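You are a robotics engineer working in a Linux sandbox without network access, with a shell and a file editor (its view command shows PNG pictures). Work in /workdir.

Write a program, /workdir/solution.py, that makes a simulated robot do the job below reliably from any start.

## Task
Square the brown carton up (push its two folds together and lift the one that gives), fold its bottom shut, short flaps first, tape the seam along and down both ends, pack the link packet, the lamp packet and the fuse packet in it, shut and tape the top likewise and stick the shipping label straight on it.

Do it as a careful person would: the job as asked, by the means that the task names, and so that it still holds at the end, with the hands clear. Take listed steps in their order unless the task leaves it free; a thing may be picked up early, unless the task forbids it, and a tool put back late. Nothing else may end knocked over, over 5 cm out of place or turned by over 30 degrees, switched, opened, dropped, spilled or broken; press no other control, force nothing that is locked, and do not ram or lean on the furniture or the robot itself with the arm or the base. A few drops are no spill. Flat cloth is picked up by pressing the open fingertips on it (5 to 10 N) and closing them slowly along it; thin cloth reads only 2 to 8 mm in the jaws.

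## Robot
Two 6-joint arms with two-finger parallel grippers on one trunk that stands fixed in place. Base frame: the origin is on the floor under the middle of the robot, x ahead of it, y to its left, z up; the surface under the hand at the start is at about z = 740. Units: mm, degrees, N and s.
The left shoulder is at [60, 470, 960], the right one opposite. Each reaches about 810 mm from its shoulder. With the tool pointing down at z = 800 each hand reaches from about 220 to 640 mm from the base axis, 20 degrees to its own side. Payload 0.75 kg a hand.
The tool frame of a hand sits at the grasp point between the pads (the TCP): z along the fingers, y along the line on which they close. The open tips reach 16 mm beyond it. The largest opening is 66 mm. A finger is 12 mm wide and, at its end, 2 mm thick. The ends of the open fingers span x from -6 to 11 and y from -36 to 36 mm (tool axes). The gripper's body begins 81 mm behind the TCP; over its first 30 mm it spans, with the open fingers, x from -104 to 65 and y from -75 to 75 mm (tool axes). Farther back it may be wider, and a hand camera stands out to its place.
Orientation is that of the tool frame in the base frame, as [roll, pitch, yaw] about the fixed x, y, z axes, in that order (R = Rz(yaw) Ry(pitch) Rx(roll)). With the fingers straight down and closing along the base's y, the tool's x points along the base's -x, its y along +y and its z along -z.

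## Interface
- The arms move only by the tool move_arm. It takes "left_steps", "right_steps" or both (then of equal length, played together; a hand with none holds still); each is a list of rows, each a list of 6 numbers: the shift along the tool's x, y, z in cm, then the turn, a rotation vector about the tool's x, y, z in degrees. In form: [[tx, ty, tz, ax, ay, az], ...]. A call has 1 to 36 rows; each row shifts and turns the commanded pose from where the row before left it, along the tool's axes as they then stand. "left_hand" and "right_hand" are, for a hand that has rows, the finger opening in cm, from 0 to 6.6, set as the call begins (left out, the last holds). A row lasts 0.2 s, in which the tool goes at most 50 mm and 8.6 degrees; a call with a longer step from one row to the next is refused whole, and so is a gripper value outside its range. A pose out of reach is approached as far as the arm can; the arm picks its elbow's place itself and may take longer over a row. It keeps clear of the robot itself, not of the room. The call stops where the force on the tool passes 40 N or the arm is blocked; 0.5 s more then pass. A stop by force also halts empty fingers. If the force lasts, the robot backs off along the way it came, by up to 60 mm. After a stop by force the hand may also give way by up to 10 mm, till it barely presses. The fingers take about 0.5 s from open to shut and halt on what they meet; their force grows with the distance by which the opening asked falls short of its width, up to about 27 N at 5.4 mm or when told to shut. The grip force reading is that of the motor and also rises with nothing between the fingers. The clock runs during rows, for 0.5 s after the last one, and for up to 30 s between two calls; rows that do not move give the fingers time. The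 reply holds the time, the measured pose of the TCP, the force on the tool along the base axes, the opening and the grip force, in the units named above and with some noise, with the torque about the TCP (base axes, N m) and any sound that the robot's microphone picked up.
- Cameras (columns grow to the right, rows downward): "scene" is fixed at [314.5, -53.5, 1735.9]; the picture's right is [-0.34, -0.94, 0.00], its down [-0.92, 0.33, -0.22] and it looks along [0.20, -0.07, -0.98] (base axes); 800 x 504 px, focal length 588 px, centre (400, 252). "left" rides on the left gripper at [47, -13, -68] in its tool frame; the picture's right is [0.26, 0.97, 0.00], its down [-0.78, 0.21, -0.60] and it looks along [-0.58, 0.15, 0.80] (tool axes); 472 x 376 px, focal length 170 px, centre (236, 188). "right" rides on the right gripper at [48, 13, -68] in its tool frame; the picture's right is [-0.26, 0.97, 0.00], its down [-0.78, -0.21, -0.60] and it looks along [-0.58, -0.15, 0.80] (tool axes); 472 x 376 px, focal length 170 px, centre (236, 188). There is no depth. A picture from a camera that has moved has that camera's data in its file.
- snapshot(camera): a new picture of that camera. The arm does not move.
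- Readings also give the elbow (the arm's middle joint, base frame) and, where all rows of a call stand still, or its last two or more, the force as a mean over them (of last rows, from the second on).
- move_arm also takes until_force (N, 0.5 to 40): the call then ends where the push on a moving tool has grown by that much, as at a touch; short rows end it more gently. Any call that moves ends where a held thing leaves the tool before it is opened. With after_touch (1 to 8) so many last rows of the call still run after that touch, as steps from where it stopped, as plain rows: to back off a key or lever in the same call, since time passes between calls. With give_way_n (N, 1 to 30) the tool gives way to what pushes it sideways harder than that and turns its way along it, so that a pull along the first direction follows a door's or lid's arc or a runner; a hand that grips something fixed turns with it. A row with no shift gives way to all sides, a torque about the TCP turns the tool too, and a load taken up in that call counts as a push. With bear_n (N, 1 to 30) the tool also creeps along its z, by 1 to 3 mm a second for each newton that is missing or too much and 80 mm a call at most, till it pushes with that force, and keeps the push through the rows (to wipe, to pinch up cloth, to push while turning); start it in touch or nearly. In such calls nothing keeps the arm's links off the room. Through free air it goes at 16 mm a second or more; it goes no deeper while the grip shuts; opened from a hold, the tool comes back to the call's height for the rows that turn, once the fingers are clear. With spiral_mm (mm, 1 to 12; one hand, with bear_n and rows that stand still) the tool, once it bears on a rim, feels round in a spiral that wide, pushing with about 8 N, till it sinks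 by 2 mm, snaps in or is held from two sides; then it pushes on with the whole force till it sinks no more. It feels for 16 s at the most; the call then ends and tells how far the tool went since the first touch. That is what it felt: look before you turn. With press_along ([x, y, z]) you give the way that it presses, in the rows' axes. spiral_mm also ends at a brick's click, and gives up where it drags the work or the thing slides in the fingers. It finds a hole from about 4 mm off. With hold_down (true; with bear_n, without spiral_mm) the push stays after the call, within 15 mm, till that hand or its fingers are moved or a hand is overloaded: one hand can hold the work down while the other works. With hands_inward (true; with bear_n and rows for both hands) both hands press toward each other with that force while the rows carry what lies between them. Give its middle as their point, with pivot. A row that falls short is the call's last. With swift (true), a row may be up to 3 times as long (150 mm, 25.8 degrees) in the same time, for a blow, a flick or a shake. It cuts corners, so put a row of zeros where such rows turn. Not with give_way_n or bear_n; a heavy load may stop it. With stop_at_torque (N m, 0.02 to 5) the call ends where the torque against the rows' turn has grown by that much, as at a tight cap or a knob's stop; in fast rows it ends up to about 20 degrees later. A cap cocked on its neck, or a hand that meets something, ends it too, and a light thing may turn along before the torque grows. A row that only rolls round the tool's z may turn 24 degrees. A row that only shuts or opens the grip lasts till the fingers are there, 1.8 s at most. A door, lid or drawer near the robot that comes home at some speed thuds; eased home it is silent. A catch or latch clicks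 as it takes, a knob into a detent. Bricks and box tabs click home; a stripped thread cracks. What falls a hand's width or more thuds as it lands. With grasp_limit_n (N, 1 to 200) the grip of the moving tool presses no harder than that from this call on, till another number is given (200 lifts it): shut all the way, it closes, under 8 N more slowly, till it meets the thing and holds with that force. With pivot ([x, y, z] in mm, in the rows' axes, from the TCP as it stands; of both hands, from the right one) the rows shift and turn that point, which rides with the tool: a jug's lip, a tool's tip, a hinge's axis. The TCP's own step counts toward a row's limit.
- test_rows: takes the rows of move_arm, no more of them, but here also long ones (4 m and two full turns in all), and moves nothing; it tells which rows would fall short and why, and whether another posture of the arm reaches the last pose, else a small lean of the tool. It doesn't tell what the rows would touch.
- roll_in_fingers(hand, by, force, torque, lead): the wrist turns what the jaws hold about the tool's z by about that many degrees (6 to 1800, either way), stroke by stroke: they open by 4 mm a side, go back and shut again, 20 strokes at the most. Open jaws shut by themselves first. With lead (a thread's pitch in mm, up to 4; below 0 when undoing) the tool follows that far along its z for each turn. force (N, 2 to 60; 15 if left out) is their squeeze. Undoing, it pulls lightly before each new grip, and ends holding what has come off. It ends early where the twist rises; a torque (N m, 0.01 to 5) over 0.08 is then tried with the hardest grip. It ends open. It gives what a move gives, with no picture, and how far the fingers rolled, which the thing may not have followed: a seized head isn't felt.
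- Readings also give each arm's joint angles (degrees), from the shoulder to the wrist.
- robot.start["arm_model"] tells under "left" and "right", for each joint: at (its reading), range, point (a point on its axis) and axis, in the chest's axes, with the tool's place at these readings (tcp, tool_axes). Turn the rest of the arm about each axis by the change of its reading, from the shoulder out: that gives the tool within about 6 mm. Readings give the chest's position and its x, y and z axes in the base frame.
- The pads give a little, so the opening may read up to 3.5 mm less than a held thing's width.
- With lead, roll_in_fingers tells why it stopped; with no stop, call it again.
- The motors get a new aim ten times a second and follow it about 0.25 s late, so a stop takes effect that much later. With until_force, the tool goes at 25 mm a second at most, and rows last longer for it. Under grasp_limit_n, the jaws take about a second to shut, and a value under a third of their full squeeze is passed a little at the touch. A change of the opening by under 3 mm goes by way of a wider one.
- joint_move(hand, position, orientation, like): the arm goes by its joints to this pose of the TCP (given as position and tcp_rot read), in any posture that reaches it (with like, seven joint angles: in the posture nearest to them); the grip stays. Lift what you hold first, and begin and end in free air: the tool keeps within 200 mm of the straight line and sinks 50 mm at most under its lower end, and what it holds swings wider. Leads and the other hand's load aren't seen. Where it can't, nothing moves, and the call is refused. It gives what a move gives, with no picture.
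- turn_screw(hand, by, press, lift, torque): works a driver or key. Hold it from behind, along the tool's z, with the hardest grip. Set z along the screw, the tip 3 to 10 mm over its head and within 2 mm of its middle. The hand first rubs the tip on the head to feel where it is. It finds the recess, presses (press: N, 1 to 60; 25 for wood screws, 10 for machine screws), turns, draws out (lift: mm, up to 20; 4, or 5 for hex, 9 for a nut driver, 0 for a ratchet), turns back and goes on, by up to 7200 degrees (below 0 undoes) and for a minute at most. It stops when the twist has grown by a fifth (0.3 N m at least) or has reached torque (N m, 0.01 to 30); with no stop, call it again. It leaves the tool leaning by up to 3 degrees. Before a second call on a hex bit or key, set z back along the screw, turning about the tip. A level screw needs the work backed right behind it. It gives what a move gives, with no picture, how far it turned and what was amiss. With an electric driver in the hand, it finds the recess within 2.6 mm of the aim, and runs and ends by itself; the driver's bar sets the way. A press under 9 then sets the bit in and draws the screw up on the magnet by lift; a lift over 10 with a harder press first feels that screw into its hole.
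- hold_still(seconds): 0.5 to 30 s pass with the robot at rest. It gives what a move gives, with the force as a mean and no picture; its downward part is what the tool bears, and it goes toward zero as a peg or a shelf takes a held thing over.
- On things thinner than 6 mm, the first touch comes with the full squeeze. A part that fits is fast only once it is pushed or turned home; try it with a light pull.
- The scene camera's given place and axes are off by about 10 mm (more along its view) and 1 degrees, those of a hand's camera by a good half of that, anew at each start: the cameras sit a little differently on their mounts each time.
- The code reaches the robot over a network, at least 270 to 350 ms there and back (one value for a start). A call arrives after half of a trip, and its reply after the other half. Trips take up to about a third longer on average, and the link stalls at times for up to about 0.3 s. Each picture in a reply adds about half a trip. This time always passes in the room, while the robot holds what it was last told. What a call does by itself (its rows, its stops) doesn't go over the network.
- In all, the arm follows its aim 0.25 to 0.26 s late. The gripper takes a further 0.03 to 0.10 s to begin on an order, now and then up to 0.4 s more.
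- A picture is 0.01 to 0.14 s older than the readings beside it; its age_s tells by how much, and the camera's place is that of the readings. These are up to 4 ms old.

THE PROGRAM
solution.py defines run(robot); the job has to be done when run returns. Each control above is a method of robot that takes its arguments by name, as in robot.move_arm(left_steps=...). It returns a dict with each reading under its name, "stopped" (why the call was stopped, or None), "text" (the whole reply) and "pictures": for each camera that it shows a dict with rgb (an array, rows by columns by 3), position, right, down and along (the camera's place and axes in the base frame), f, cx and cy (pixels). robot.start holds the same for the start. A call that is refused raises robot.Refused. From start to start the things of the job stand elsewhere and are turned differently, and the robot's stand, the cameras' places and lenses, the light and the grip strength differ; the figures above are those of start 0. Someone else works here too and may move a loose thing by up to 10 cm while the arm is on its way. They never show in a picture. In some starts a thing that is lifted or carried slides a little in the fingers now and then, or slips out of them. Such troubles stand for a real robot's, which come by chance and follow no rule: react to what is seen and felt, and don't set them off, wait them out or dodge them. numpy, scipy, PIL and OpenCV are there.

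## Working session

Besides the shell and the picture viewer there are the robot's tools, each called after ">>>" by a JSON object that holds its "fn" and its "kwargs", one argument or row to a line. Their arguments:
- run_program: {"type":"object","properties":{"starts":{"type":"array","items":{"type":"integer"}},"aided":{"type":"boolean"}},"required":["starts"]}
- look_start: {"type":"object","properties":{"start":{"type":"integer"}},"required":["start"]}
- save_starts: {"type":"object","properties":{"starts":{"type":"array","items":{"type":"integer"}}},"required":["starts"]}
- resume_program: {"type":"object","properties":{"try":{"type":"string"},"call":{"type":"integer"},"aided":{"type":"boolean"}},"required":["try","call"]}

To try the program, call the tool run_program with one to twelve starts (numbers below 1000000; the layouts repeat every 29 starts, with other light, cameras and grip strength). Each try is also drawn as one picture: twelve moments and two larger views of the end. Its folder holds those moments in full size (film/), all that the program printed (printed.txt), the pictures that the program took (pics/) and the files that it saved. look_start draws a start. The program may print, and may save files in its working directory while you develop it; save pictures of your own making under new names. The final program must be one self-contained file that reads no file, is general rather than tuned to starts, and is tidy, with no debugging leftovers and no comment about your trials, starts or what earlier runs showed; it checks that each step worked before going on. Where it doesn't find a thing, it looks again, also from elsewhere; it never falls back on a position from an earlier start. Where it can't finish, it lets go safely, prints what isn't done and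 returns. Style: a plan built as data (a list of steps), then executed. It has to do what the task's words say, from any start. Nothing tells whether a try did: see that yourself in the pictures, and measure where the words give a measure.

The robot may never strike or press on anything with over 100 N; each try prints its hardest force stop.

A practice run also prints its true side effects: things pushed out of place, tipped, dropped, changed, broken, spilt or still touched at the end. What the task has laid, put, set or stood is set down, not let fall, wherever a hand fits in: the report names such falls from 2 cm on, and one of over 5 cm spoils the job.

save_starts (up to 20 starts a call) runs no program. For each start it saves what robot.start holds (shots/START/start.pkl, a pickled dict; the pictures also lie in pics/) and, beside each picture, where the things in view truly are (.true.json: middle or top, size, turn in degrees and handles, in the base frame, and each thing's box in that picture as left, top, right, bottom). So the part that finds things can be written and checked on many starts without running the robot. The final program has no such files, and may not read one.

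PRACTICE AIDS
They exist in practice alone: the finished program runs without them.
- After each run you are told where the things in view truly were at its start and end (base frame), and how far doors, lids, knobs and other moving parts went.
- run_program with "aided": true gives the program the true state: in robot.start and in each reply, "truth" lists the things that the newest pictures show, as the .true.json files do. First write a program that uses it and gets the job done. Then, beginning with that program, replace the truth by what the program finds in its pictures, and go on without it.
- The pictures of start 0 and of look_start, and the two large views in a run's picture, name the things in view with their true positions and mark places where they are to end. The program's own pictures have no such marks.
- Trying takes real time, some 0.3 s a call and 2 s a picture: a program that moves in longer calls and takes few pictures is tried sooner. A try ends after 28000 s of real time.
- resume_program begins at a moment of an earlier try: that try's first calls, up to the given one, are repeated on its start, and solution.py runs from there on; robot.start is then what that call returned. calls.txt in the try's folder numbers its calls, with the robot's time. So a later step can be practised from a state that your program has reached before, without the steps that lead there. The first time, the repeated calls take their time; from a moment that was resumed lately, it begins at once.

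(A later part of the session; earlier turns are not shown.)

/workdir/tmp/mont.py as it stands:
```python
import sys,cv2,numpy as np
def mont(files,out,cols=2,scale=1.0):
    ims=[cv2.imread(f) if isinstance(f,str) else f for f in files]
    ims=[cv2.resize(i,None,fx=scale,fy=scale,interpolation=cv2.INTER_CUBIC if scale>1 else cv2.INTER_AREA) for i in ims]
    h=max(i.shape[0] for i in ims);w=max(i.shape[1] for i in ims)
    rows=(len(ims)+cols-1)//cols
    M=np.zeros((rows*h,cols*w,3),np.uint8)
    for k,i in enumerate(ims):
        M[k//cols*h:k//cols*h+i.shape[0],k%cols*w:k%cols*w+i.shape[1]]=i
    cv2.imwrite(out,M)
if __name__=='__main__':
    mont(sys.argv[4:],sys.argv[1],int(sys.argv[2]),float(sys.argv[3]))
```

View /workdir/tmp/a.png

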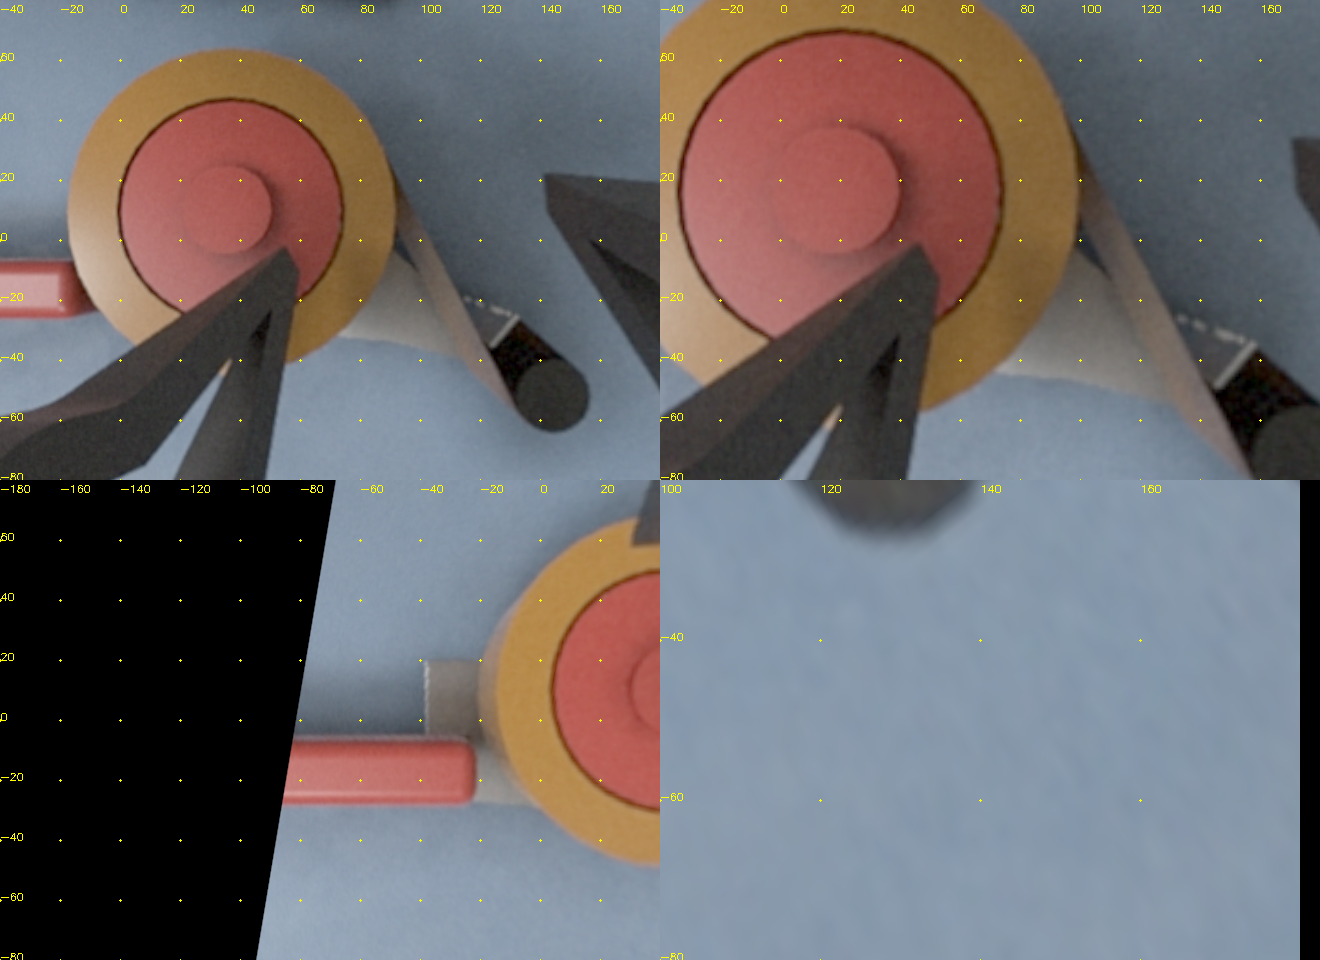

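```bash
cd /workdir; ls; wc -l src/*.py dev/*.py; cat solution.py
```

```text
ck
dev
pics
runs
shots
solution.py
src
start0
tmp
  130 src/a_geometry.py
  231 src/b_arms.py
  171 src/c_vision.py
   45 src/d_things.py
   72 src/e_calibrate.py
   59 src/f_bench.py
   75 dev/base.py
   66 dev/lib.py
  849 total
import sys; sys.path.insert(0,'/workdir/dev')
from lib import *
def run(robot):
    b=begin(robot); cached_survey(b)
    if abs(b.places['carton'][0]-470)>20: return gun(b)
    T=on_table(*b.places['carton']); R=T[:3,:3]
    def hand(x,z,tilt,way): # way=+1: pointing +X
        Rt=tilted(tilt,0 if way>0 else 180,0 if way>0 else 180); return T@pose(np.array([x,0,z])-Rt@[5,0,15],Rt)
    b.jump('left',hand(-125,80,50,1)); b.jump('right',hand(265,80,25,-1))
    b.move(left=hand(-115,14,50,1),right=hand(256,12,25,-1)); print(st(b,'left'),st(b,'right'),sep='\n'); b.settle('left','right')
    for z in (6,3,0,-2):
        b.move(left=hand(-115,z+4,50,1),right=hand(256,z+2,25,-1),rest=1); print(z,st(b,'left'),st(b,'right'))
    b.move(left=hand(-104,4,50,1),right=hand(246,3,25,-1),speed=30); shot(b); shot(b,'left'); shot(b,'right'); b.look('scene')
    check(b,'a')
    def arc(th,press):
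        x=100+140*np.cos(np.radians(th))+3.5*np.sin(np.radians(th)); z=3.5+140*np.sin(np.radians(th))
        tilt=np.interp(th,[0,30,90,150],[25,25,0,-15]); d=np.interp(th,[0,15,50],[4,4,22])
        Rt=tilted(tilt,180,180); p=np.array([x,0,z]); p=p+press*unit(np.array([-100,0,0])-p)
        return T@pose(p-Rt@[-d*.33,0,15-d],Rt)
    for p in (4,10,16): b.move(right=arc(2.2,p),speed=20,rest=1); print(p,st(b,'left'),st(b,'right'),tr(b))
    for th,p in ((6,16),(12,14),(20,10),(35,4),(60,0),(90,0)):
        b.move(right=arc(th,p),speed=40,rest=1); print(th,st(b,'right'),tr(b))
        if th in(12,35,90): shot(b)
    check(b,'b')
    for th in (90,110,130):
        b.move(right=[arc(t,0) for t in range(90,th+1,10)],speed=50); shot(b); print(th,st(b,'right'),tr(b))
        b.move(right=[arc(t,0) for t in range(th,59,-10)],speed=60); shot(b); print('back',tr(b))
        b.move(right=[arc(t,0) for t in range(60,90,10)],speed=60)

def gun(b):
    b.look('right'); t=b.robot.truth['red tape gun']; print(t); G=on_table(t['centre'][0]-2.3,t['centre'][1]-2,t['yaw'])
    g=lambda z,u=-55:G@pose([u,-17,z],DOWN)
    b.jump('right',g(130)); shot(b,'right'); t=b.robot.truth['red tape gun']; G=on_table(t['centre'][0]-2.3,t['centre'][1]-2,t['yaw'])
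    b.move(right=g(22)); b.settle('right'); shot(b,'right'); check(b,'g0')
    b.grip(right=0,rows=5); print(st(b,'right'),b.robot.last['right_finger_force'],tr(b)); c=at(G,[0,0,60])
    for z in (30,50,100,160):
        b.move(right=g(z),speed=50,rest=2); print(st(b,'right'),b.robot.last['right_moment'],tr(b))
    shot(b,'right'); shot(b,centre=c)
    b.wait(5); print(st(b,'right'),tr(b))
    check(b,'g1')
    b.move(right=g(300)); 
    for a in (30,60,90):
        b.move(right=g(300)@pose(R=spin(Y*a))@pose([0,0,0]),rest=2) if a<45 else None; print(a,st(b,'right'),tr(b))
    shot(b,'right'); shot(b,centre=c)
```

```bash
cd /workdir; cat src/a_geometry.py src/b_arms.py
```

```text
import itertools

import cv2
import numpy as np
from scipy.optimize import least_squares
from scipy.spatial import ConvexHull
from scipy.spatial.transform import Rotation

HANDS = ("left", "right")
TABLE = 740.0
X, Y, Z = np.eye(3)


# ---------------------------------------------------------------- geometry

def unit(v):
    v = np.asarray(v, float)
    return v / np.maximum(np.linalg.norm(v, axis=-1, keepdims=True), 1e-12)


def spin(degrees):
    """Rotation matrix of a rotation vector given in degrees."""
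    return cv2.Rodrigues(np.radians(np.asarray(degrees, float)))[0]


def spin_of(R):
    return Rotation.from_matrix(R[:3, :3]).as_rotvec(degrees=True)


def pose(p=(0, 0, 0), R=np.eye(3)):
    T = np.eye(4)
    T[:3, :3], T[:3, 3] = R, p
    return T


def inv(T):
    return pose(-T[:3, :3].T @ T[:3, 3], T[:3, :3].T)


def at(T, points):
    return np.asarray(points, float) @ T[:3, :3].T + T[:3, 3]


def about(point, degrees):
    """The turn by a rotation vector about an axis through a point."""
    R = spin(degrees)
    return pose(np.asarray(point, float) - R @ point, R)


def on_table(x, y, yaw, z=0.0):
    return pose((x, y, TABLE + z), spin(Z * yaw))


def heading(v):
    return float(np.degrees(np.arctan2(v[1], v[0])))


def wrap(angle, period=360.0):
    return (angle + period / 2) % period - period / 2


def aim(z, x=None, y=None):
    """Axes with the given z, and with x or y as near to the hint as may be."""
    z = unit(z)
    if x is None:
        x = np.cross(y, z)
    x = unit(x - z * np.dot(x, z))
    return np.column_stack([x, np.cross(z, x), z])


def blend(A, B, s):
    turn = spin_of(A[:3, :3].T @ B[:3, :3])
    return pose(A[:3, 3] + s * (B[:3, 3] - A[:3, 3]), A[:3, :3] @ spin(s * turn))


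def gap(A, B):
    """Distance and angle between two poses."""
    return np.linalg.norm(A[:3, 3] - B[:3, 3]), np.linalg.norm(spin_of(A[:3, :3].T @ B[:3, :3]))


class Solid:
    """A convex body: its corners, face planes and edges."""

    def __init__(self, points):
        hull = ConvexHull(np.asarray(points, float))
        self.points = hull.points[hull.vertices]
        self.planes, face = np.unique(hull.equations.round(5) + 0.0, axis=0, return_inverse=True)
        face = face.ravel()
        edges, sides = [], []
        for i, (corners, neighbours) in enumerate(zip(hull.simplices, hull.neighbors)):
            for k, j in enumerate(neighbours):
                if i < j and face[i] != face[j]:
                    edges.append(hull.points[np.delete(corners, k)])
                    sides.append((face[i], face[j]))
        self.edges, self.sides = np.array(edges), np.array(sides)

    def depth(self, points):
        """About how far points lie outside the body; below zero inside."""
        return (points @ self.planes[:, :3].T + self.planes[:, 3]).max(-1)

    def hit(self, eye, rays):
        """How far along each ray the body is met; infinite where it is missed."""
        slope = rays @ self.planes[:, :3].T
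        slope[abs(slope) < 1e-9] = 1e-9
        t = -(self.planes[:, :3] @ eye + self.planes[:, 3]) / slope
        enter = np.where(slope < 0, t, 0).max(-1)
        leave = np.where(slope > 0, t, np.inf).min(-1)
        return np.where(enter < leave, enter, np.inf)

    def outline(self, eye):
        facing = self.planes[:, :3] @ eye + self.planes[:, 3] > 0
        return self.edges[facing[self.sides[:, 0]] != facing[self.sides[:, 1]]]


def block(xs, ys, zs):
    return Solid(list(itertools.product(xs, ys, zs)))


def disc(x, y, radius, zs, n=24):
    turns = np.arange(n) * 2 * np.pi / n
    return Solid([(x + radius * np.cos(a), y + radius * np.sin(a), z) for a in turns for z in zs])


def cast(parts, eye, rays):
    """Distance to the nearest of the (solid, pose) parts along each ray, and its index or -1."""
    reach = np.array([s.hit(at(inv(T), eye), rays @ T[:3, :3]) for s, T in parts])
    nearest = reach.min(0)
    return nearest, np.where(np.isfinite(nearest), reach.argmin(0), -1)


# ---------------------------------------------------------------- arms

class Trouble(Exception):
    """A step did not work."""


JOINTS = [0, 1, 3, 4, 5, 6]
FRICTION = np.array([0.08, 0.7, 0.35, 0.15, 0.15, 0.15])      # degrees that a moving joint trails
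LINK_LOADS = ((1, 0.8, (12, 0, 207)), (2, 0.79, (0, 0, 106)), (3, 0.42, (0, 0, 51)),
              (4, 0.42, (0, 0, 47)), (5, 0.6, (-8, 0, -110)))
SAG = np.array([0, 0.13, 0.15, 0.7, 0.2, 3.0])                 # degrees for each N m of weight
SAG_AT_REST = np.array([0, -0.3, -0.25, 0, 0, 0])
DOWN = aim(-Z, x=-X)
TIP = np.array([5.0, 0.0, 16.0])                               # middle of the fingertips, tool axes


def finger(opening, side):
    """The wedge that a finger's end shows to the cameras."""
    corners = [(0.35, -0.9, 13.7), (9.9, -0.9, 13.7), (0.35, 0.6, 13.7), (9.9, 0.6, 13.7),
               (-11.4, 2.25, -20), (16.6, 2.25, -20), (-11.4, 10, -20), (16.6, 15.5, -20)]
    return Solid([(x, side * (opening / 2 + y), z) for x, y, z in corners])


def tips_at(point, R, side=0.0):
    """The tool pose that puts the fingertips, or a point beside them along y, at a place."""
    return pose(np.asarray(point, float) - R @ (TIP + side * Y), R)


class Arm:
    """One arm: its kinematics, what its readings are off by, and what it was last told."""

    def __init__(self, name, start):
        model = start["arm_model"][name]
        points = np.array(model["point"])
        upper = points[3] - points[1]
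        self.name = name
        self.sign = np.sign(model["axis"][0][2])
        self.shoulder = points[1] + np.round(start["chest position"])
        self.upper = np.linalg.norm(upper)
        self.fore = np.linalg.norm(points[5] - points[3])
        self.hand = np.linalg.norm(model["tcp"] - points[5])
        ahead = spin(Z * self.sign * model["at"][0]) @ X
        self.crook = np.degrees(np.arctan2(upper @ ahead, upper[2])) - model["at"][1]
        self.limits = np.array(model["range"])[JOINTS]
        self.axes = np.array([Z * self.sign, Y, Y, Z * self.sign, Y, Z * self.sign])
        self.links = np.array([self.shoulder, 0 * Z, spin(Y * self.crook) @ Z * self.upper,
                               Z * (self.fore - 100), Z * 100, Z * self.hand])
        self.base, self.offset = np.eye(4), np.zeros(6)
        self.lean, self.trim = np.zeros(6), np.zeros(6)
        self.read(start)
        self.goal, self.told = self.q.copy(), self.frames(self.q)[-1]
        picture = start["pictures"][name]
        self.given_mount = inv(self.told) @ camera_pose(picture)
        self.mount = self.given_mount

    def read(self, reply):
        turn = Rotation.from_euler("xyz", reply[self.name + "_tcp_rot"], degrees=True)
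        tool = pose(reply[self.name + "_position"], turn.as_matrix())
        coarse = np.array(reply[self.name + "_joint angles"])[JOINTS]
        self.q = self.refine(tool, coarse)
        self.opening = reply[self.name + "_gripper_width"]
        self.force = np.array(reply[self.name + "_ft_force"])

    def frames(self, q):
        T, frames = np.eye(4), []
        for link, axis, angle in zip(self.links, self.axes, q):
            T = T @ pose(link, spin(axis * angle))
            frames.append(T)
        return frames

    def jacobian(self, q):
        """Tool shift in mm and turn in degrees for one degree of each joint."""
        frames = self.frames(q)
        axes = np.array([F[:3, :3] @ a for F, a in zip(frames, self.axes)])
        levers = np.array([frames[-1][:3, 3] - F[:3, 3] for F in frames])
        return np.vstack([np.radians(np.cross(axes, levers)).T, axes.T])

    def refine(self, tool, q):
        """Joint readings near q that give this tool reading."""
        for _ in range(3):
            now, J = self.frames(q)[-1], self.jacobian(q)
            miss = np.r_[tool[:3, 3] - now[:3, 3], spin_of(tool[:3, :3] @ now[:3, :3].T)]
            q = q + np.linalg.solve(J.T @ J + 0.3 * np.eye(6), J.T @ miss)
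        return q

    def place(self, q):
        """Where the tool truly is at these joint readings."""
        return self.base @ self.frames(q + self.offset)[-1]

    @property
    def now(self):
        return self.place(self.q)

    @property
    def aimed(self):
        return self.place(self.goal)

    def postures(self, tool):
        """All joint readings, elbow up, that truly put the tool there."""
        T = inv(self.base) @ tool
        wrist = T[:3, 3] - self.hand * T[:3, 2] - self.shoulder
        bend = (wrist @ wrist - self.upper ** 2 - self.fore ** 2) / (2 * self.upper * self.fore)
        if abs(bend) > 1:
            return []
        bend = np.arccos(bend)
        lift = np.arctan2(np.hypot(*wrist[:2]), wrist[2]) - np.arctan2(
            self.fore * np.sin(bend), self.upper + self.fore * np.cos(bend))
        lift, bend, swing = np.degrees(lift), np.degrees(bend), heading(wrist)
        R = (spin(Z * swing) @ spin(Y * (lift + bend))).T @ T[:3, :3]
        found = []
        for way in (1, -1):
            roll, pitch = heading(way * R[:, 2]), way * np.degrees(np.arccos(np.clip(R[2, 2], -1, 1)))
            twist = heading(((spin(Z * roll) @ spin(Y * pitch)).T @ R)[:, 0])
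            q = np.array([swing * self.sign, lift - self.crook, bend + self.crook,
                          roll * self.sign, pitch, twist * self.sign]) - self.offset
            if (q > self.limits[:, 0] + 2).all() and (q < self.limits[:, 1] - 2).all() and q[2] > 20:
                found.append(q)
        return found

    def solve(self, tool, near):
        found = self.postures(tool)
        if not found:
            raise Trouble(f"the {self.name} hand cannot reach {tool[:3, 3].round()}")
        return min(found, key=lambda q: abs(q - near).sum())

    def sag(self, q):
        frames, torque = self.frames(q), np.zeros(6)
        for link, mass, centre in LINK_LOADS:
            point = at(frames[link], centre)
            for j, F in enumerate(frames[:link + 1]):
                lever, axis = point - F[:3, 3], F[:3, :3] @ self.axes[j]
                torque[j] += 0.00981 * mass * (lever[0] * axis[1] - lever[1] * axis[0])
        return SAG * torque + SAG_AT_REST

    def order(self, q):
        """The pose to command so that the soft joints arrive at q."""
        step = q - self.goal
        self.lean = np.clip(np.where(abs(step) < 1e-3, 0.7, 1.0) * self.lean + step / 0.25, -1, 1)
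        self.goal = q
        return self.frames(q - self.sag(q) + FRICTION * self.lean + self.trim)[-1]


class Body:
    """Both arms, moved by true tool poses."""

    def __init__(self, robot):
        self.robot = robot
        self.arms = {name: Arm(name, robot.start) for name in HANDS}
        self.left, self.right = self.arms["left"], self.arms["right"]

    def take(self, reply):
        for arm in self.arms.values():
            arm.read(reply)
        return reply["stopped"]

    def wait(self, seconds=0.5):
        self.take(self.robot.hold_still(seconds=seconds))

    def jump(self, name, tool, like=np.array([0, 0, 0, 0, 60, 0])):
        """Go through free air by the joints."""
        arm = self.arms[name]
        q = arm.solve(tool, like)
        arm.trim = np.zeros(6)
        arm.told = arm.order(q)
        angles = Rotation.from_matrix(arm.told[:3, :3]).as_euler("xyz", degrees=True)
        stopped = self.take(self.robot.joint_move(
            hand=name, position=arm.told[:3, 3].tolist(), orientation=angles.tolist(),
            like=np.insert(q, 2, 0).tolist()))
        if stopped:
            raise Trouble(f"the {name} arm was stopped: {stopped}")

    def move(self, left=None, right=None, speed=140.0, turn=28.0, rest=0, **options):
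        """Move along straight lines through tool poses; both hands keep in step."""
        ways = {name: [self.arms[name].aimed] + list(np.reshape(way, (-1, 4, 4)))
                for name, way in zip(HANDS, (left, right)) if way is not None}
        legs = max(map(len, ways.values()))
        ways = {name: way + way[-1:] * (legs - len(way)) for name, way in ways.items()}
        track = {name: [self.arms[name].goal] for name in ways}
        for i in range(1, legs):
            spans = [np.divide(gap(way[i - 1], way[i]), (speed, turn)) for way in ways.values()]
            rows = max(1, int(np.ceil(np.max(spans) / 0.2 - 1e-6)))
            for name, way in ways.items():
                for k in range(1, rows + 1):
                    q = self.arms[name].solve(blend(way[i - 1], way[i], k / rows), track[name][-1])
                    if abs(q - track[name][-1]).max() > 60:
                        raise Trouble(f"the {name} wrist would have to flip")
                    track[name].append(q)
        self.play({name: qs[1:] + qs[-1:] * rest for name, qs in track.items()}, **options)

    def play(self, track, **options):
        """Send joint goals, one for each row."""
        count = len(next(iter(track.values())))
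        for part in np.array_split(np.arange(count), -(-count // 36)):
            rows = {}
            for name, qs in track.items():
                arm, steps = self.arms[name], []
                for i in part:
                    told = arm.order(qs[i])
                    step, arm.told = inv(arm.told) @ told, told
                    steps.append(np.r_[step[:3, 3] / 10, spin_of(step)])
                rows[name + "_steps"] = np.array(steps)
            longest = max((np.linalg.norm(r.reshape(-1, 2, 3), axis=2) / (4.95, 8.5)).max() for r in rows.values())
            extra = {"swift": True} if longest > 1 else {}
            stopped = self.take(self.robot.move_arm(**{k: r.tolist() for k, r in rows.items()}, **options, **extra))
            if stopped:
                for name in track:
                    arm = self.arms[name]
                    arm.goal, arm.told, arm.lean = arm.q.copy(), arm.frames(arm.q)[-1], np.zeros(6)
                raise Trouble(f"a move was stopped: {stopped}")

    def grip(self, rows=3, limit=None, **openings):
        """Set finger openings, in mm."""
        options = {name + "_hand": width / 10 for name, width in openings.items()}
        if limit:
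            options["grasp_limit_n"] = limit
        self.play({name: [self.arms[name].goal] * rows for name in openings}, **options)

    def settle(self, *names, within=1.5, tries=2):
        """Trim the commands of hands in free air till they stand where they were sent."""
        for _ in range(tries):
            late = [self.arms[n] for n in names
                    if np.max(np.divide(gap(self.arms[n].now, self.arms[n].aimed), (1, 0.5))) > within]
            if not late:
                return
            for arm in late:
                miss = arm.goal - arm.q
                arm.trim = arm.trim + 0.8 * miss
                arm.lean = np.where(abs(miss) > 0.1, np.sign(miss), arm.lean) / 0.7
            self.play({arm.name: [arm.goal] for arm in late})
```

```bash
cd /workdir; cat src/c_vision.py src/d_things.py
```

```text
# ---------------------------------------------------------------- seeing

# Colours as (log red/green, log blue/green), less those of the blue table.
COLOURS = {"table": (0.0, 0.0), "grey": (0.2, -0.21), "card": (0.4, -0.52), "tape": (0.6, -0.85),
           "fuse": (0.71, -0.77), "lamp": (0.39, -1.52), "link": (0.65, 0.23), "red": (1.16, -0.29)}
SPREAD = {"table": 0.15, "grey": 0.12, "card": 0.18, "tape": 0.2,
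          "fuse": 0.22, "lamp": 0.55, "link": 0.3, "red": 0.4}


def camera_pose(picture):
    return pose(picture["position"], aim(picture["along"], x=np.array(picture["right"])))


def sample(image, pixels):
    pixels = np.clip(np.nan_to_num(pixels, nan=-9), -9, 9999).astype(np.float32)
    return cv2.remap(image, pixels[..., 0], pixels[..., 1], cv2.INTER_LINEAR, borderMode=cv2.BORDER_CONSTANT)


class View:
    """A picture, its camera, and what colour each pixel has."""

    def __init__(self, name, picture, balance=None):
        self.name = name
        self.rgb = picture["rgb"].astype(np.float32)
        self.f, self.centre = picture["f"], np.array([picture["cx"], picture["cy"]]) - 0.5
        self.size = np.array(self.rgb.shape[1::-1])
        self.given = self.camera = camera_pose(picture)
        self.q, self.blockers, self.maps = None, [], {}
        log = np.log(cv2.GaussianBlur(self.rgb, (0, 0), 0.7) + 4)
        tone = np.dstack([log[..., 0] - log[..., 1], log[..., 2] - log[..., 1], log.max(2)])
        self.balance = np.array([-0.16, 0.15, 4.65]) if balance is None else balance
        for spread in (0.16, 0.08, 0.05):
            blue = (np.linalg.norm(tone[..., :2] - self.balance[:2], axis=2) < spread) & (tone[..., 2] > 3.9)
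            if blue.sum() > 3000:
                self.balance = np.median(tone[blue], 0)
        self.tone = (tone - self.balance).astype(np.float32)

    def shows(self, kinds):
        """For each pixel, from 0 to 1, how much it looks like any of the kinds named."""
        if kinds not in self.maps:
            light = self.tone[..., 2]
            if " " in kinds:
                value = np.max([self.shows(kind) for kind in kinds.split()], 0)
            elif kinds == "white":
                value = self.shows("grey") * np.clip((light - 0.1) / 0.15, 0, 1)
            elif kinds == "dark":
                value = np.clip((-light - 0.35) / 0.2, 0, 1) * (1 - self.shows("table card tape link"))
            else:
                off = np.linalg.norm(self.tone[..., :2] - np.float32(COLOURS[kinds]), axis=2)
                value = np.clip(2.5 - 2 * off / SPREAD[kinds], 0, 1) * np.clip((light + 1.7) / 0.3, 0, 1)
            self.maps[kinds] = value.astype(np.float32)
        return self.maps[kinds]

    def project(self, points, camera=None):
        p = at(inv(self.camera if camera is None else camera), points)
        return p[..., :2] / np.maximum(p[..., 2:], 1e-3) * self.f + self.centre

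    def rays(self, pixels):
        flat = np.column_stack([(pixels - self.centre) / self.f, np.ones(len(pixels))])
        return unit(flat) @ self.camera[:3, :3].T

    def holds(self, pixels, margin=3):
        return ((pixels > margin) & (pixels < self.size - 1 - margin)).all(-1)

    def outline(self, parts, spacing=5.0):
        """Points on the outline of the parts: part index, place on it, pixel and outward normal."""
        eye, rows = self.camera[:3, 3], [np.zeros((0, 13))]
        for i, (solid, T) in enumerate(parts):
            for a, b in solid.outline(at(inv(T), eye)):
                n = max(1, int(np.linalg.norm(b - a) / spacing))
                local = a + (b - a) * ((np.arange(n) + 0.5) / n)[:, None]
                inner = local + 0.01 * (solid.points.mean(0) - local)
                rows.append(np.column_stack([np.full(n, i), local, at(T, local),
                                             at(T, local + unit(b - a)), at(T, inner)]))
        rows = np.vstack(rows)
        rows = rows[self.holds(self.project(rows[:, 4:7]))]
        pixel, onward, inner = (self.project(rows[:, k:k + 3]) for k in (4, 7, 10))
        normal = unit(onward - pixel)[:, ::-1] * (1, -1)
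        normal *= -np.sign(((inner - pixel) * normal).sum(1))[:, None]
        clear = np.ones(len(rows), bool)
        for out in (0.3, 3.0):
            clear &= cast(parts, eye, self.rays(pixel + out * normal))[1] < 0
        if self.blockers:
            away = np.linalg.norm(rows[:, 4:7] - eye, axis=1)
            for out in (-4.0, 4.0):
                clear &= cast(self.blockers, eye, self.rays(pixel + out * normal))[0] > away
        return rows[clear, 0].astype(int), rows[clear, 1:4], pixel[clear], normal[clear]

    def marks(self, parts, inside, outside, reach, spacing=5.0):
        """Where the outline is really seen, within reach pixels: like outline, with the share found."""
        index, local, pixel, normal = self.outline(parts, spacing)
        if not len(index):
            return index, local, pixel, normal, 0
        along = np.arange(-reach - 4, reach + 4.1, 0.5)
        line = pixel[:, None] + along[None, :, None] * normal[:, None]
        own = sample(self.shows(inside), line)
        other = sample(self.shows(outside) if outside else 1 - self.shows(inside), line)
        k = np.arange(8, len(along) - 8)
        step = np.mean([other[:, k + j] - other[:, k - j] for j in range(1, 7)], 0)
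        score = np.minimum(step, np.max([own[:, k - j] for j in range(3, 9)], 0)) - 0.15 * abs(along[k]) / reach
        shift, found = along[k[score.argmax(1)]], score.max(1) > 0.45
        for _ in range(2):
            strip = sample(self.rgb, pixel[:, None] + (shift[:, None] + np.arange(-2.5, 2.6, 0.5))[..., None] * normal[:, None])
            if inside != "white":
                strip = strip - strip.mean(2, keepdims=True)
            change = strip[:, -1:] - strip[:, :1]
            share = ((strip - strip[:, :1]) * change).sum(2) / ((change ** 2).sum(2) + 1e-3)
            shift = shift + np.clip(2.75 - 0.5 * share.sum(1), -1, 1)
        seen = pixel + shift[:, None] * normal
        found &= self.holds(seen)
        return index[found], local[found], seen[found], normal[found], len(found)


def misses(view, poses, marks, camera=None):
    """Pixels by which the marked outline points miss where they were seen."""
    index, local, seen, normal, _ = marks
    T = np.asarray(poses)[index]
    points = np.einsum("nij,nj->ni", T[:, :3, :3], local) + T[:, :3, 3]
    return ((view.project(points, camera) - seen) * normal).sum(1)


def robust(residual, x, scale, rounds=4):
    """Gauss-Newton steps on pixel misses that heed outliers little; x is in units of its spread."""
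    for _ in range(rounds):
        miss = residual(x)
        J = np.column_stack([(residual(x + 1e-3 * e) - miss) * 1e3 for e in np.eye(len(x))])
        weight = 0.15 / scale ** 2 / (1 + (miss / scale) ** 2)
        x = x - np.linalg.solve(J.T @ (J * weight[:, None]) + np.eye(len(x)), J.T @ (weight * miss) + x)
    return x


def fit(views, build, guess, spread, inside, outside="table", reaches=(14, 8, 4, 3)):
    """Fit a model's numbers to its outline; gives them and the share of the outline that agrees."""
    guess, spread = np.asarray(guess, float), np.asarray(spread, float)
    x = np.zeros(len(guess))
    for reach in reaches:
        marks = [view.marks(build(guess + x * spread), inside, outside, reach) for view in views]

        def residual(x, marks=marks):
            poses = [T for _, T in build(guess + x * spread)]
            return np.concatenate([misses(view, poses, m) for view, m in zip(views, marks)])
        x = robust(residual, x, reach / 4, 3)
    return guess + x * spread, (abs(residual(x)) < 1.5).sum() / max(20, sum(m[-1] for m in marks))


def search(views, kinds, height, shape, yaws, area=((200, 800), (-750, 400)), against="table"):
    """The place and turn on the table at which a flat shape, given as polygons, fits a colour best."""
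    cell = 4.0
    xs, ys = np.arange(*area[0], cell), np.arange(*area[1], cell)
    grid = np.stack(np.broadcast_arrays(xs[None, :], ys[:, None], TABLE + height), -1)
    votes = np.array([sample(v.shows(kinds) - v.shows(against), v.project(grid)) for v in views])
    evidence = (votes.sum(0) / np.maximum(abs(votes).sum(0), 1)).astype(np.float32)
    half = int(max(np.linalg.norm(p, axis=1).max() for p in shape) / cell) + 5
    best = (-np.inf, None)
    for yaw in yaws:
        stamp = np.zeros((2 * half + 1, 2 * half + 1), np.float32)
        for polygon in shape:
            cv2.fillPoly(stamp, [np.int32((polygon @ spin(Z * yaw)[:2, :2].T / cell + half) * 16)], 1, shift=4)
        rim = cv2.dilate(stamp, np.ones((7, 7))) - stamp
        score = cv2.filter2D(evidence, -1, 0.6 * stamp / stamp.sum() - 0.4 * rim / rim.sum(),
                             borderType=cv2.BORDER_CONSTANT)
        row, column = np.unravel_index(score.argmax(), score.shape)
        if score[row, column] > best[0]:
            best = (score[row, column], np.array([xs[column], ys[row], yaw]))
    return best[1], best[0]


def oblong(xs, ys):
    return np.array([(xs[0], ys[0]), (xs[1], ys[0]), (xs[1], ys[1]), (xs[0], ys[1])], float)


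# ---------------------------------------------------------------- the things

LONG, WIDE, CARD, FLAP = 200.0, 140.0, 3.5, 71.5     # the carton's inner size, board and flaps
WALLS = (("front", LONG, 48.0), ("right", WIDE, 44.0), ("back", LONG, 48.0), ("left", WIDE, 44.0))
WALL_SOLIDS = [block((0, length), (-half, half), (-CARD, 0)) for _, length, half in WALLS]
FLAP_SOLIDS = {end: [block((3, length - 3), (0, end * FLAP), (-CARD, 0)) for _, length, _ in WALLS]
               for end in (-1, 1)}
FLAT_SKEW = 2.2
FLAT_SHAPE = [oblong((-100, 240), (-119, 119))]
PACKETS = {"link": (50.0, 110.0, 35.0), "lamp": (52.0, 85.0, 38.0), "fuse": (45.0, 85.0, 30.0)}
PACKET_SOLIDS = {name: block((-w / 2, w / 2), (-l / 2, l / 2), (0, h)) for name, (w, l, h) in PACKETS.items()}
TABLE_SOLID = block((0, 1000), (-1000, 0), (-0.01, 0))


def carton_parts(T, skew=FLAT_SKEW, bottom=(0, 0, 0, 0), top=(0, 0, 0, 0)):
    """Walls, bottom flaps and top flaps. T lies on the front wall's outer face, y toward the top."""
    hinge, walls = T @ pose((-LONG / 2, 0, CARD)), []
    for (_, length, _), bend in zip(WALLS, (skew, 180 - skew) * 2):
        walls.append(hinge)
        hinge = hinge @ pose(X * length, spin(-Y * bend))
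    parts = list(zip(WALL_SOLIDS, walls))
    for end, angles in ((-1, bottom), (1, top)):
        parts += [(solid, wall @ pose(Y * end * half, spin(X * end * angle)))
                  for solid, wall, (_, _, half), angle in zip(FLAP_SOLIDS[end], walls, WALLS, angles)]
    return parts


FLAT_PARTS = carton_parts(np.eye(4))


def flat_parts(place):
    T = on_table(*place)
    return [(solid, T @ part) for solid, part in FLAT_PARTS]


def find_flat(views):
    return search(views, "card", 10, FLAT_SHAPE, np.arange(-175, 5, 5))


def find_packet(views, name, area=((200, 760), (-330, 420))):
    width, length, height = PACKETS[name]
    shape = [oblong((-width / 2, width / 2), (-length / 2, length / 2))]
    return search(views, name, height, shape, np.arange(-90, 90, 7.5), area, "table card")
```

```bash
cd /workdir; cat src/e_calibrate.py src/f_bench.py dev/lib.py
```

```text
# ---------------------------------------------------------------- calibration

ARM_SPREAD = np.array([1.2, 0.5, 0.5, 3, 2, 3, 4, 4, 2, 0.3, 0.3, 0.7, 0.7, 1.0, 0.3, 0.3, 0.3])
SCENE_SPREAD = np.array([8, 8, 20, 0.8, 0.8, 0.8])
FINGERS_SEEN = np.array([0, 15, 80.0])      # about where a hand camera sees its own fingers


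def mount_from_fingers(arm, views):
    """Where a hand's camera sits, from the outline of its own open fingers."""
    light = np.mean([np.minimum(view.rgb.max(2), 140) for view in views], 0).astype(np.float32)
    view = View(arm.name, {"rgb": views[0].rgb, "f": views[0].f, "cx": views[0].centre[0] + 0.5,
                           "cy": views[0].centre[1] + 0.5, "position": arm.given_mount[:3, 3],
                           "along": arm.given_mount[:3, 2], "right": arm.given_mount[:3, 0]})
    _, points, _, normal = view.outline([(finger(arm.opening, side), np.eye(4)) for side in (1, -1)], 1.5)
    points, normal = points[points[:, 2] > -19], normal[points[:, 2] > -19]
    shift = np.zeros(3)
    for step, count, width in ((1.5, 12, 4.0), (0.5, 5, 2.0), (0.15, 5, 1.0)):
        span = step * np.arange(-count, count + 1)
        shifts = shift + np.array(list(itertools.product(span, span, 2 * span)))
        seen = at(inv(arm.given_mount), points)[None] - shifts[:, None]
        pixels = seen[..., :2] / seen[..., 2:] * view.f + view.centre
        contrast = sample(light, pixels + width * normal) - sample(light, pixels - width * normal)
        shift = shifts[(contrast * view.holds(pixels, 5)).sum(1).argmax()]
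    return arm.given_mount @ pose(shift)


def calibrate(body, views):
    """Fit the joint offsets and camera places to the carton, the packets and the table's edges.

    Gives the scene camera's pose, the places found and, for each view, the share that agrees.
    """
    mounts = {name: mount_from_fingers(arm, [v for v in views if v.name == name])
              for name, arm in body.arms.items()}
    things = {"carton": (flat_parts, find_flat(views)[0], "card", "table", 8)}
    for name, solid in PACKET_SOLIDS.items():
        place, score = find_packet(views, name)
        if score > 0.2:
            things[name] = (lambda p, solid=solid: [(solid, on_table(*p))], place, name, "table", 8)
    corner = search(views, "table", 0, [oblong((0, 400), (-800, 0))], np.arange(-12, 13, 2),
                    ((100, 700), (-560, 560)), "grey")[0]
    things["table"] = (lambda p: [(TABLE_SOLID, on_table(*p))], corner, "table", "grey", 25)

    def unpack(x):
        for k, (name, arm) in enumerate(body.arms.items()):
            v = x[17 * k:17 * k + 17] * ARM_SPREAD
            arm.offset = v[:6]
            arm.base = pose(v[6:9]) @ about(arm.shoulder, (v[9], v[10], 0))
            arm.mount = mounts[name] @ pose(v[11:14]) @ about(FINGERS_SEEN, v[14:17])
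        shift = x[34:40] * SCENE_SPREAD
        for view in views:
            arm = body.arms.get(view.name)
            view.camera = arm.place(view.q) @ arm.mount if arm else view.given @ pose(shift[:3], spin(shift[3:]))
        return {name: thing[1] + x[40 + 3 * k:43 + 3 * k] * (30, 30, 8)
                for k, (name, thing) in enumerate(things.items())}

    x = np.zeros(40 + 3 * len(things))
    for reach in (30, 24, 16, 10, 6, 4, 3):
        places = unpack(x)
        marks = {name: [view.marks(build(places[name]), inside, outside, reach, spacing) for view in views]
                 for name, (build, _, inside, outside, spacing) in things.items()}

        def residual(x, marks=marks):
            poses = {name: np.array([T for _, T in things[name][0](p)]) for name, p in unpack(x).items()}
            return np.concatenate([misses(view, poses[name], m)
                                   for name in things for view, m in zip(views, marks[name]) if len(m[0])])
        x = robust(residual, x, reach / 6, 3)
    places = unpack(x)
    poses = [T for _, T in flat_parts(places["carton"])]
    shares = [((abs(misses(view, poses, m)) < 1).sum() + 5) / (m[-1] + 5) for view, m in zip(views, marks["carton"])]
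    return places, np.array(shares)


# ---------------------------------------------------------------- the bench

def tilted(tilt, toward, yaw):
    """Tool axes: fingers down, turned by yaw, then leant so that they point toward a heading."""
    return spin(spin(Z * toward) @ -Y * tilt) @ spin(Z * yaw) @ DOWN


PARK = {"left": pose((330, 380, 1020), DOWN), "right": pose((330, -560, 1020), DOWN)}
SURVEY = {"left": ((430, 150, 920, 45, -135, -135), (440, 70, 940, 45, -60, -60), (400, -30, 900, 30, -60, -90),
                   (340, 210, 930, 45, -60, 135), (500, -30, 910, 45, -90, 90), (310, -100, 930, 30, -60, 45)),
          "right": ((460, -470, 970, 30, -105, 120), (330, -260, 920, 30, -15, 45), (420, -20, 920, 30, -30, 30),
                    (460, -370, 920, 30, 60, -105), (390, -40, 910, 15, 150, -45), (420, -200, 910, 30, 165, -90))}
HAND_SOLIDS = [block((-22, 30), (-75, 75), (-112, -81)), block((-30, 30), (-30, 30), (-225, -110)),
               block((-130, -62), (-32, 32), (-165, -105)), block((36, 66), (-26, 26), (-95, -62))]


def whole_finger(opening, side):
    corners = [(0, -1, 14), (10, -1, 14), (0, 1, 14), (10, 1, 14), (-22, 4, -55), (30, 4, -55),
               (-22, 24, -55), (30, 24, -55), (-20, 4, -81), (20, 4, -81), (-20, 22, -81), (20, 22, -81)]
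    return Solid([(x, side * (opening / 2 + y), z) for x, y, z in corners])


class Bench(Body):
    """The robot with its cameras, and what it knows of the table."""

    def __init__(self, robot):
        super().__init__(robot)
        self.balance, self.scene, self.places = {}, None, {}

    def look(self, name):
        view = View(name, self.robot.snapshot(camera=name)["pictures"][name], self.balance.get(name))
        self.balance[name] = view.balance
        if name in HANDS:
            arm = self.arms[name]
            arm.q = view.q = arm.refine(view.given @ inv(arm.given_mount), arm.q)
            view.camera = arm.now @ arm.mount
        elif self.scene is not None:
            view.camera = self.scene
        if self.scene is not None:
            for arm in self.arms.values():
                solids = [whole_finger(arm.opening, side) for side in (1, -1)]
                view.blockers += [(solid, arm.now) for solid in solids + HAND_SOLIDS * (arm.name != name)]
        return view

    def survey(self):
        """Look at the table from many places and calibrate arms and cameras on it."""
        for name in HANDS:
            self.jump(name, PARK[name])
        views = [self.look(name) for name in ("scene",) + HANDS]
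        for name in HANDS:
            for stand in SURVEY[name]:
                self.jump(name, pose(stand[:3], tilted(*stand[3:])))
                views.append(self.look(name))
            self.jump(name, PARK[name])
        self.places, shares = calibrate(self, views)
        self.scene = views[0].camera
        print(self.places, shares)


import os,glob,pickle,time,sys,json
os.environ.setdefault('OMP_NUM_THREADS','1')
for _f in sorted(glob.glob('/workdir/src/*.py')): exec(compile(open(_f).read(),_f,'exec'))
np.set_printoptions(precision=1, suppress=True, linewidth=200)
sys.path.append('/workdir/tmp')
from mont import mont
def draw(view,parts=(),s=1.0,col=(0,255,0),im=None):
    if im is None: im=cv2.resize(cv2.cvtColor(np.uint8(view.rgb),cv2.COLOR_RGB2BGR),None,fx=s,fy=s,interpolation=cv2.INTER_CUBIC)
    if len(parts):
        for p in view.outline(parts,4)[2]: cv2.circle(im,tuple(np.int32((p+.5)*s*16-8)),12,col,-1,cv2.LINE_AA,4)
    return im
class Proxy:
    def __init__(s,robot,n=0): s._r=robot; s.n=n; s.start=robot.start; s.last=robot.start; s.Refused=robot.Refused; s.truth={}; s.note(robot.start)
    def note(s,r):
        if 'truth' in r: s.truth={t['name'].replace('brown carton ',''):t for t in r['truth']}
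        for l in r.get('text','').split('\n'):
            if l and not l.startswith(('left_','right_','time_s','chest','taken')) and 'joints allow' not in l: print(f'  [{s.n}]',l[:200])
    def __getattr__(s,k):
        def f(**kw):
            s.n+=1; r=getattr(s._r,k)(**kw); s.note(r)
            if 'time_s' in r: s.last=r
            return r
        return f
def sig(r): return np.r_[r['time_s'],r['left_joint angles'],r['right_joint angles']]
def check(b,name,wait=True):
    if wait: b.wait(0.5)
    p=b.robot; d={k:v for k,v in b.__dict__.items() if k!='robot'}
    pickle.dump((sig(p.last),p.n,d),open(f'ck_{name}.pkl','wb')); print(f'CK {name} call {p.n} t {p.last["time_s"]}')
def begin(robot,cls=None):
    sys.stdout=open('log.txt','w',buffering=1)
    cls=cls or globals().get('Job',Bench); p=Proxy(robot)
    if robot.start['time_s']>0:
        best=None
        for f in sorted(glob.glob('/workdir/runs/*/ck_*.pkl'),key=os.path.getmtime)[::-1][:600]:
            try: s,n,d=pickle.load(open(f,'rb'))
            except Exception: continue
            e=abs(s-sig(robot.start)).sum()
            if best is None or e<best[0]: best=(e,f,n,d)
            if e<.01: break
        b=cls.__new__(cls); b.__dict__.update(best[3]); b.robot=p; p.n=best[2]; b.resumed=best[1].split('ck_')[-1][:-4]; print('resumed',best[1][13:],round(best[0],1))
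        return b
    b=cls(p); b.resumed=None; return b
def cached_survey(b):
    f='/workdir/ck/cal_%s.pkl'%'_'.join(str(x) for x in b.robot.start['pictures']['scene']['position'])
    if os.path.exists(f):
        A,b.scene,b.places,b.balance=pickle.load(open(f,'rb'))
        for h in HANDS: a=b.arms[h]; a.base,a.offset,a.mount,a.given_mount=A[h]; b.jump(h,PARK[h])
    else:
        b.survey(); pickle.dump(({h:(a.base,a.offset,a.mount,a.given_mount) for h,a in b.arms.items()},b.scene,b.places,b.balance),open(f,'wb'))
def tr(b):
    T=b.robot.truth; o=''
    for n,t in T.items():
        if 'now' in t: o+=f" {''.join(w[0] for w in n.split()[:2])}={t['now']:.0f}"
        elif n in('brown carton','red tape gun'): o+=f" {n.split()[-1]}={np.array(t['centre'],int)} y{t['yaw']:.0f} t{t['tilt']}"
    return o
def st(b,h):
    a=b.arms[h]; return f"{h[0]}: tip {at(a.now,TIP)} err {at(a.now,TIP)-at(a.aimed,TIP)} dq {a.q-a.goal} F {a.force} w {a.opening}"
FILM=[]
def shot(b,name='scene',centre=(430,-170,800),size=520,parts=(),tag='',px=380):
    v=b.look(name); im=draw(v,parts)
    if name=='scene':
        c=v.project(np.array(centre,float)); r=size/2*v.f/np.linalg.norm(v.camera[:3,3]-centre); s=px/(2*r)
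        im=cv2.warpAffine(im,np.array([[s,0,px/2-s*c[0]],[0,s,px*.4-s*c[1]]]),(px,int(px*.8)),flags=cv2.INTER_CUBIC)
    else: im=cv2.resize(im[::-1,::-1],(px,int(px*.8)),interpolation=cv2.INTER_AREA)
    im=np.uint8(255*(im/255.)**.75); cv2.putText(im,f'{b.robot.n} {tag}',(3,14),0,.45,(0,255,255),1)
    FILM.append(im); mont(FILM,'m.png',4); return v
```

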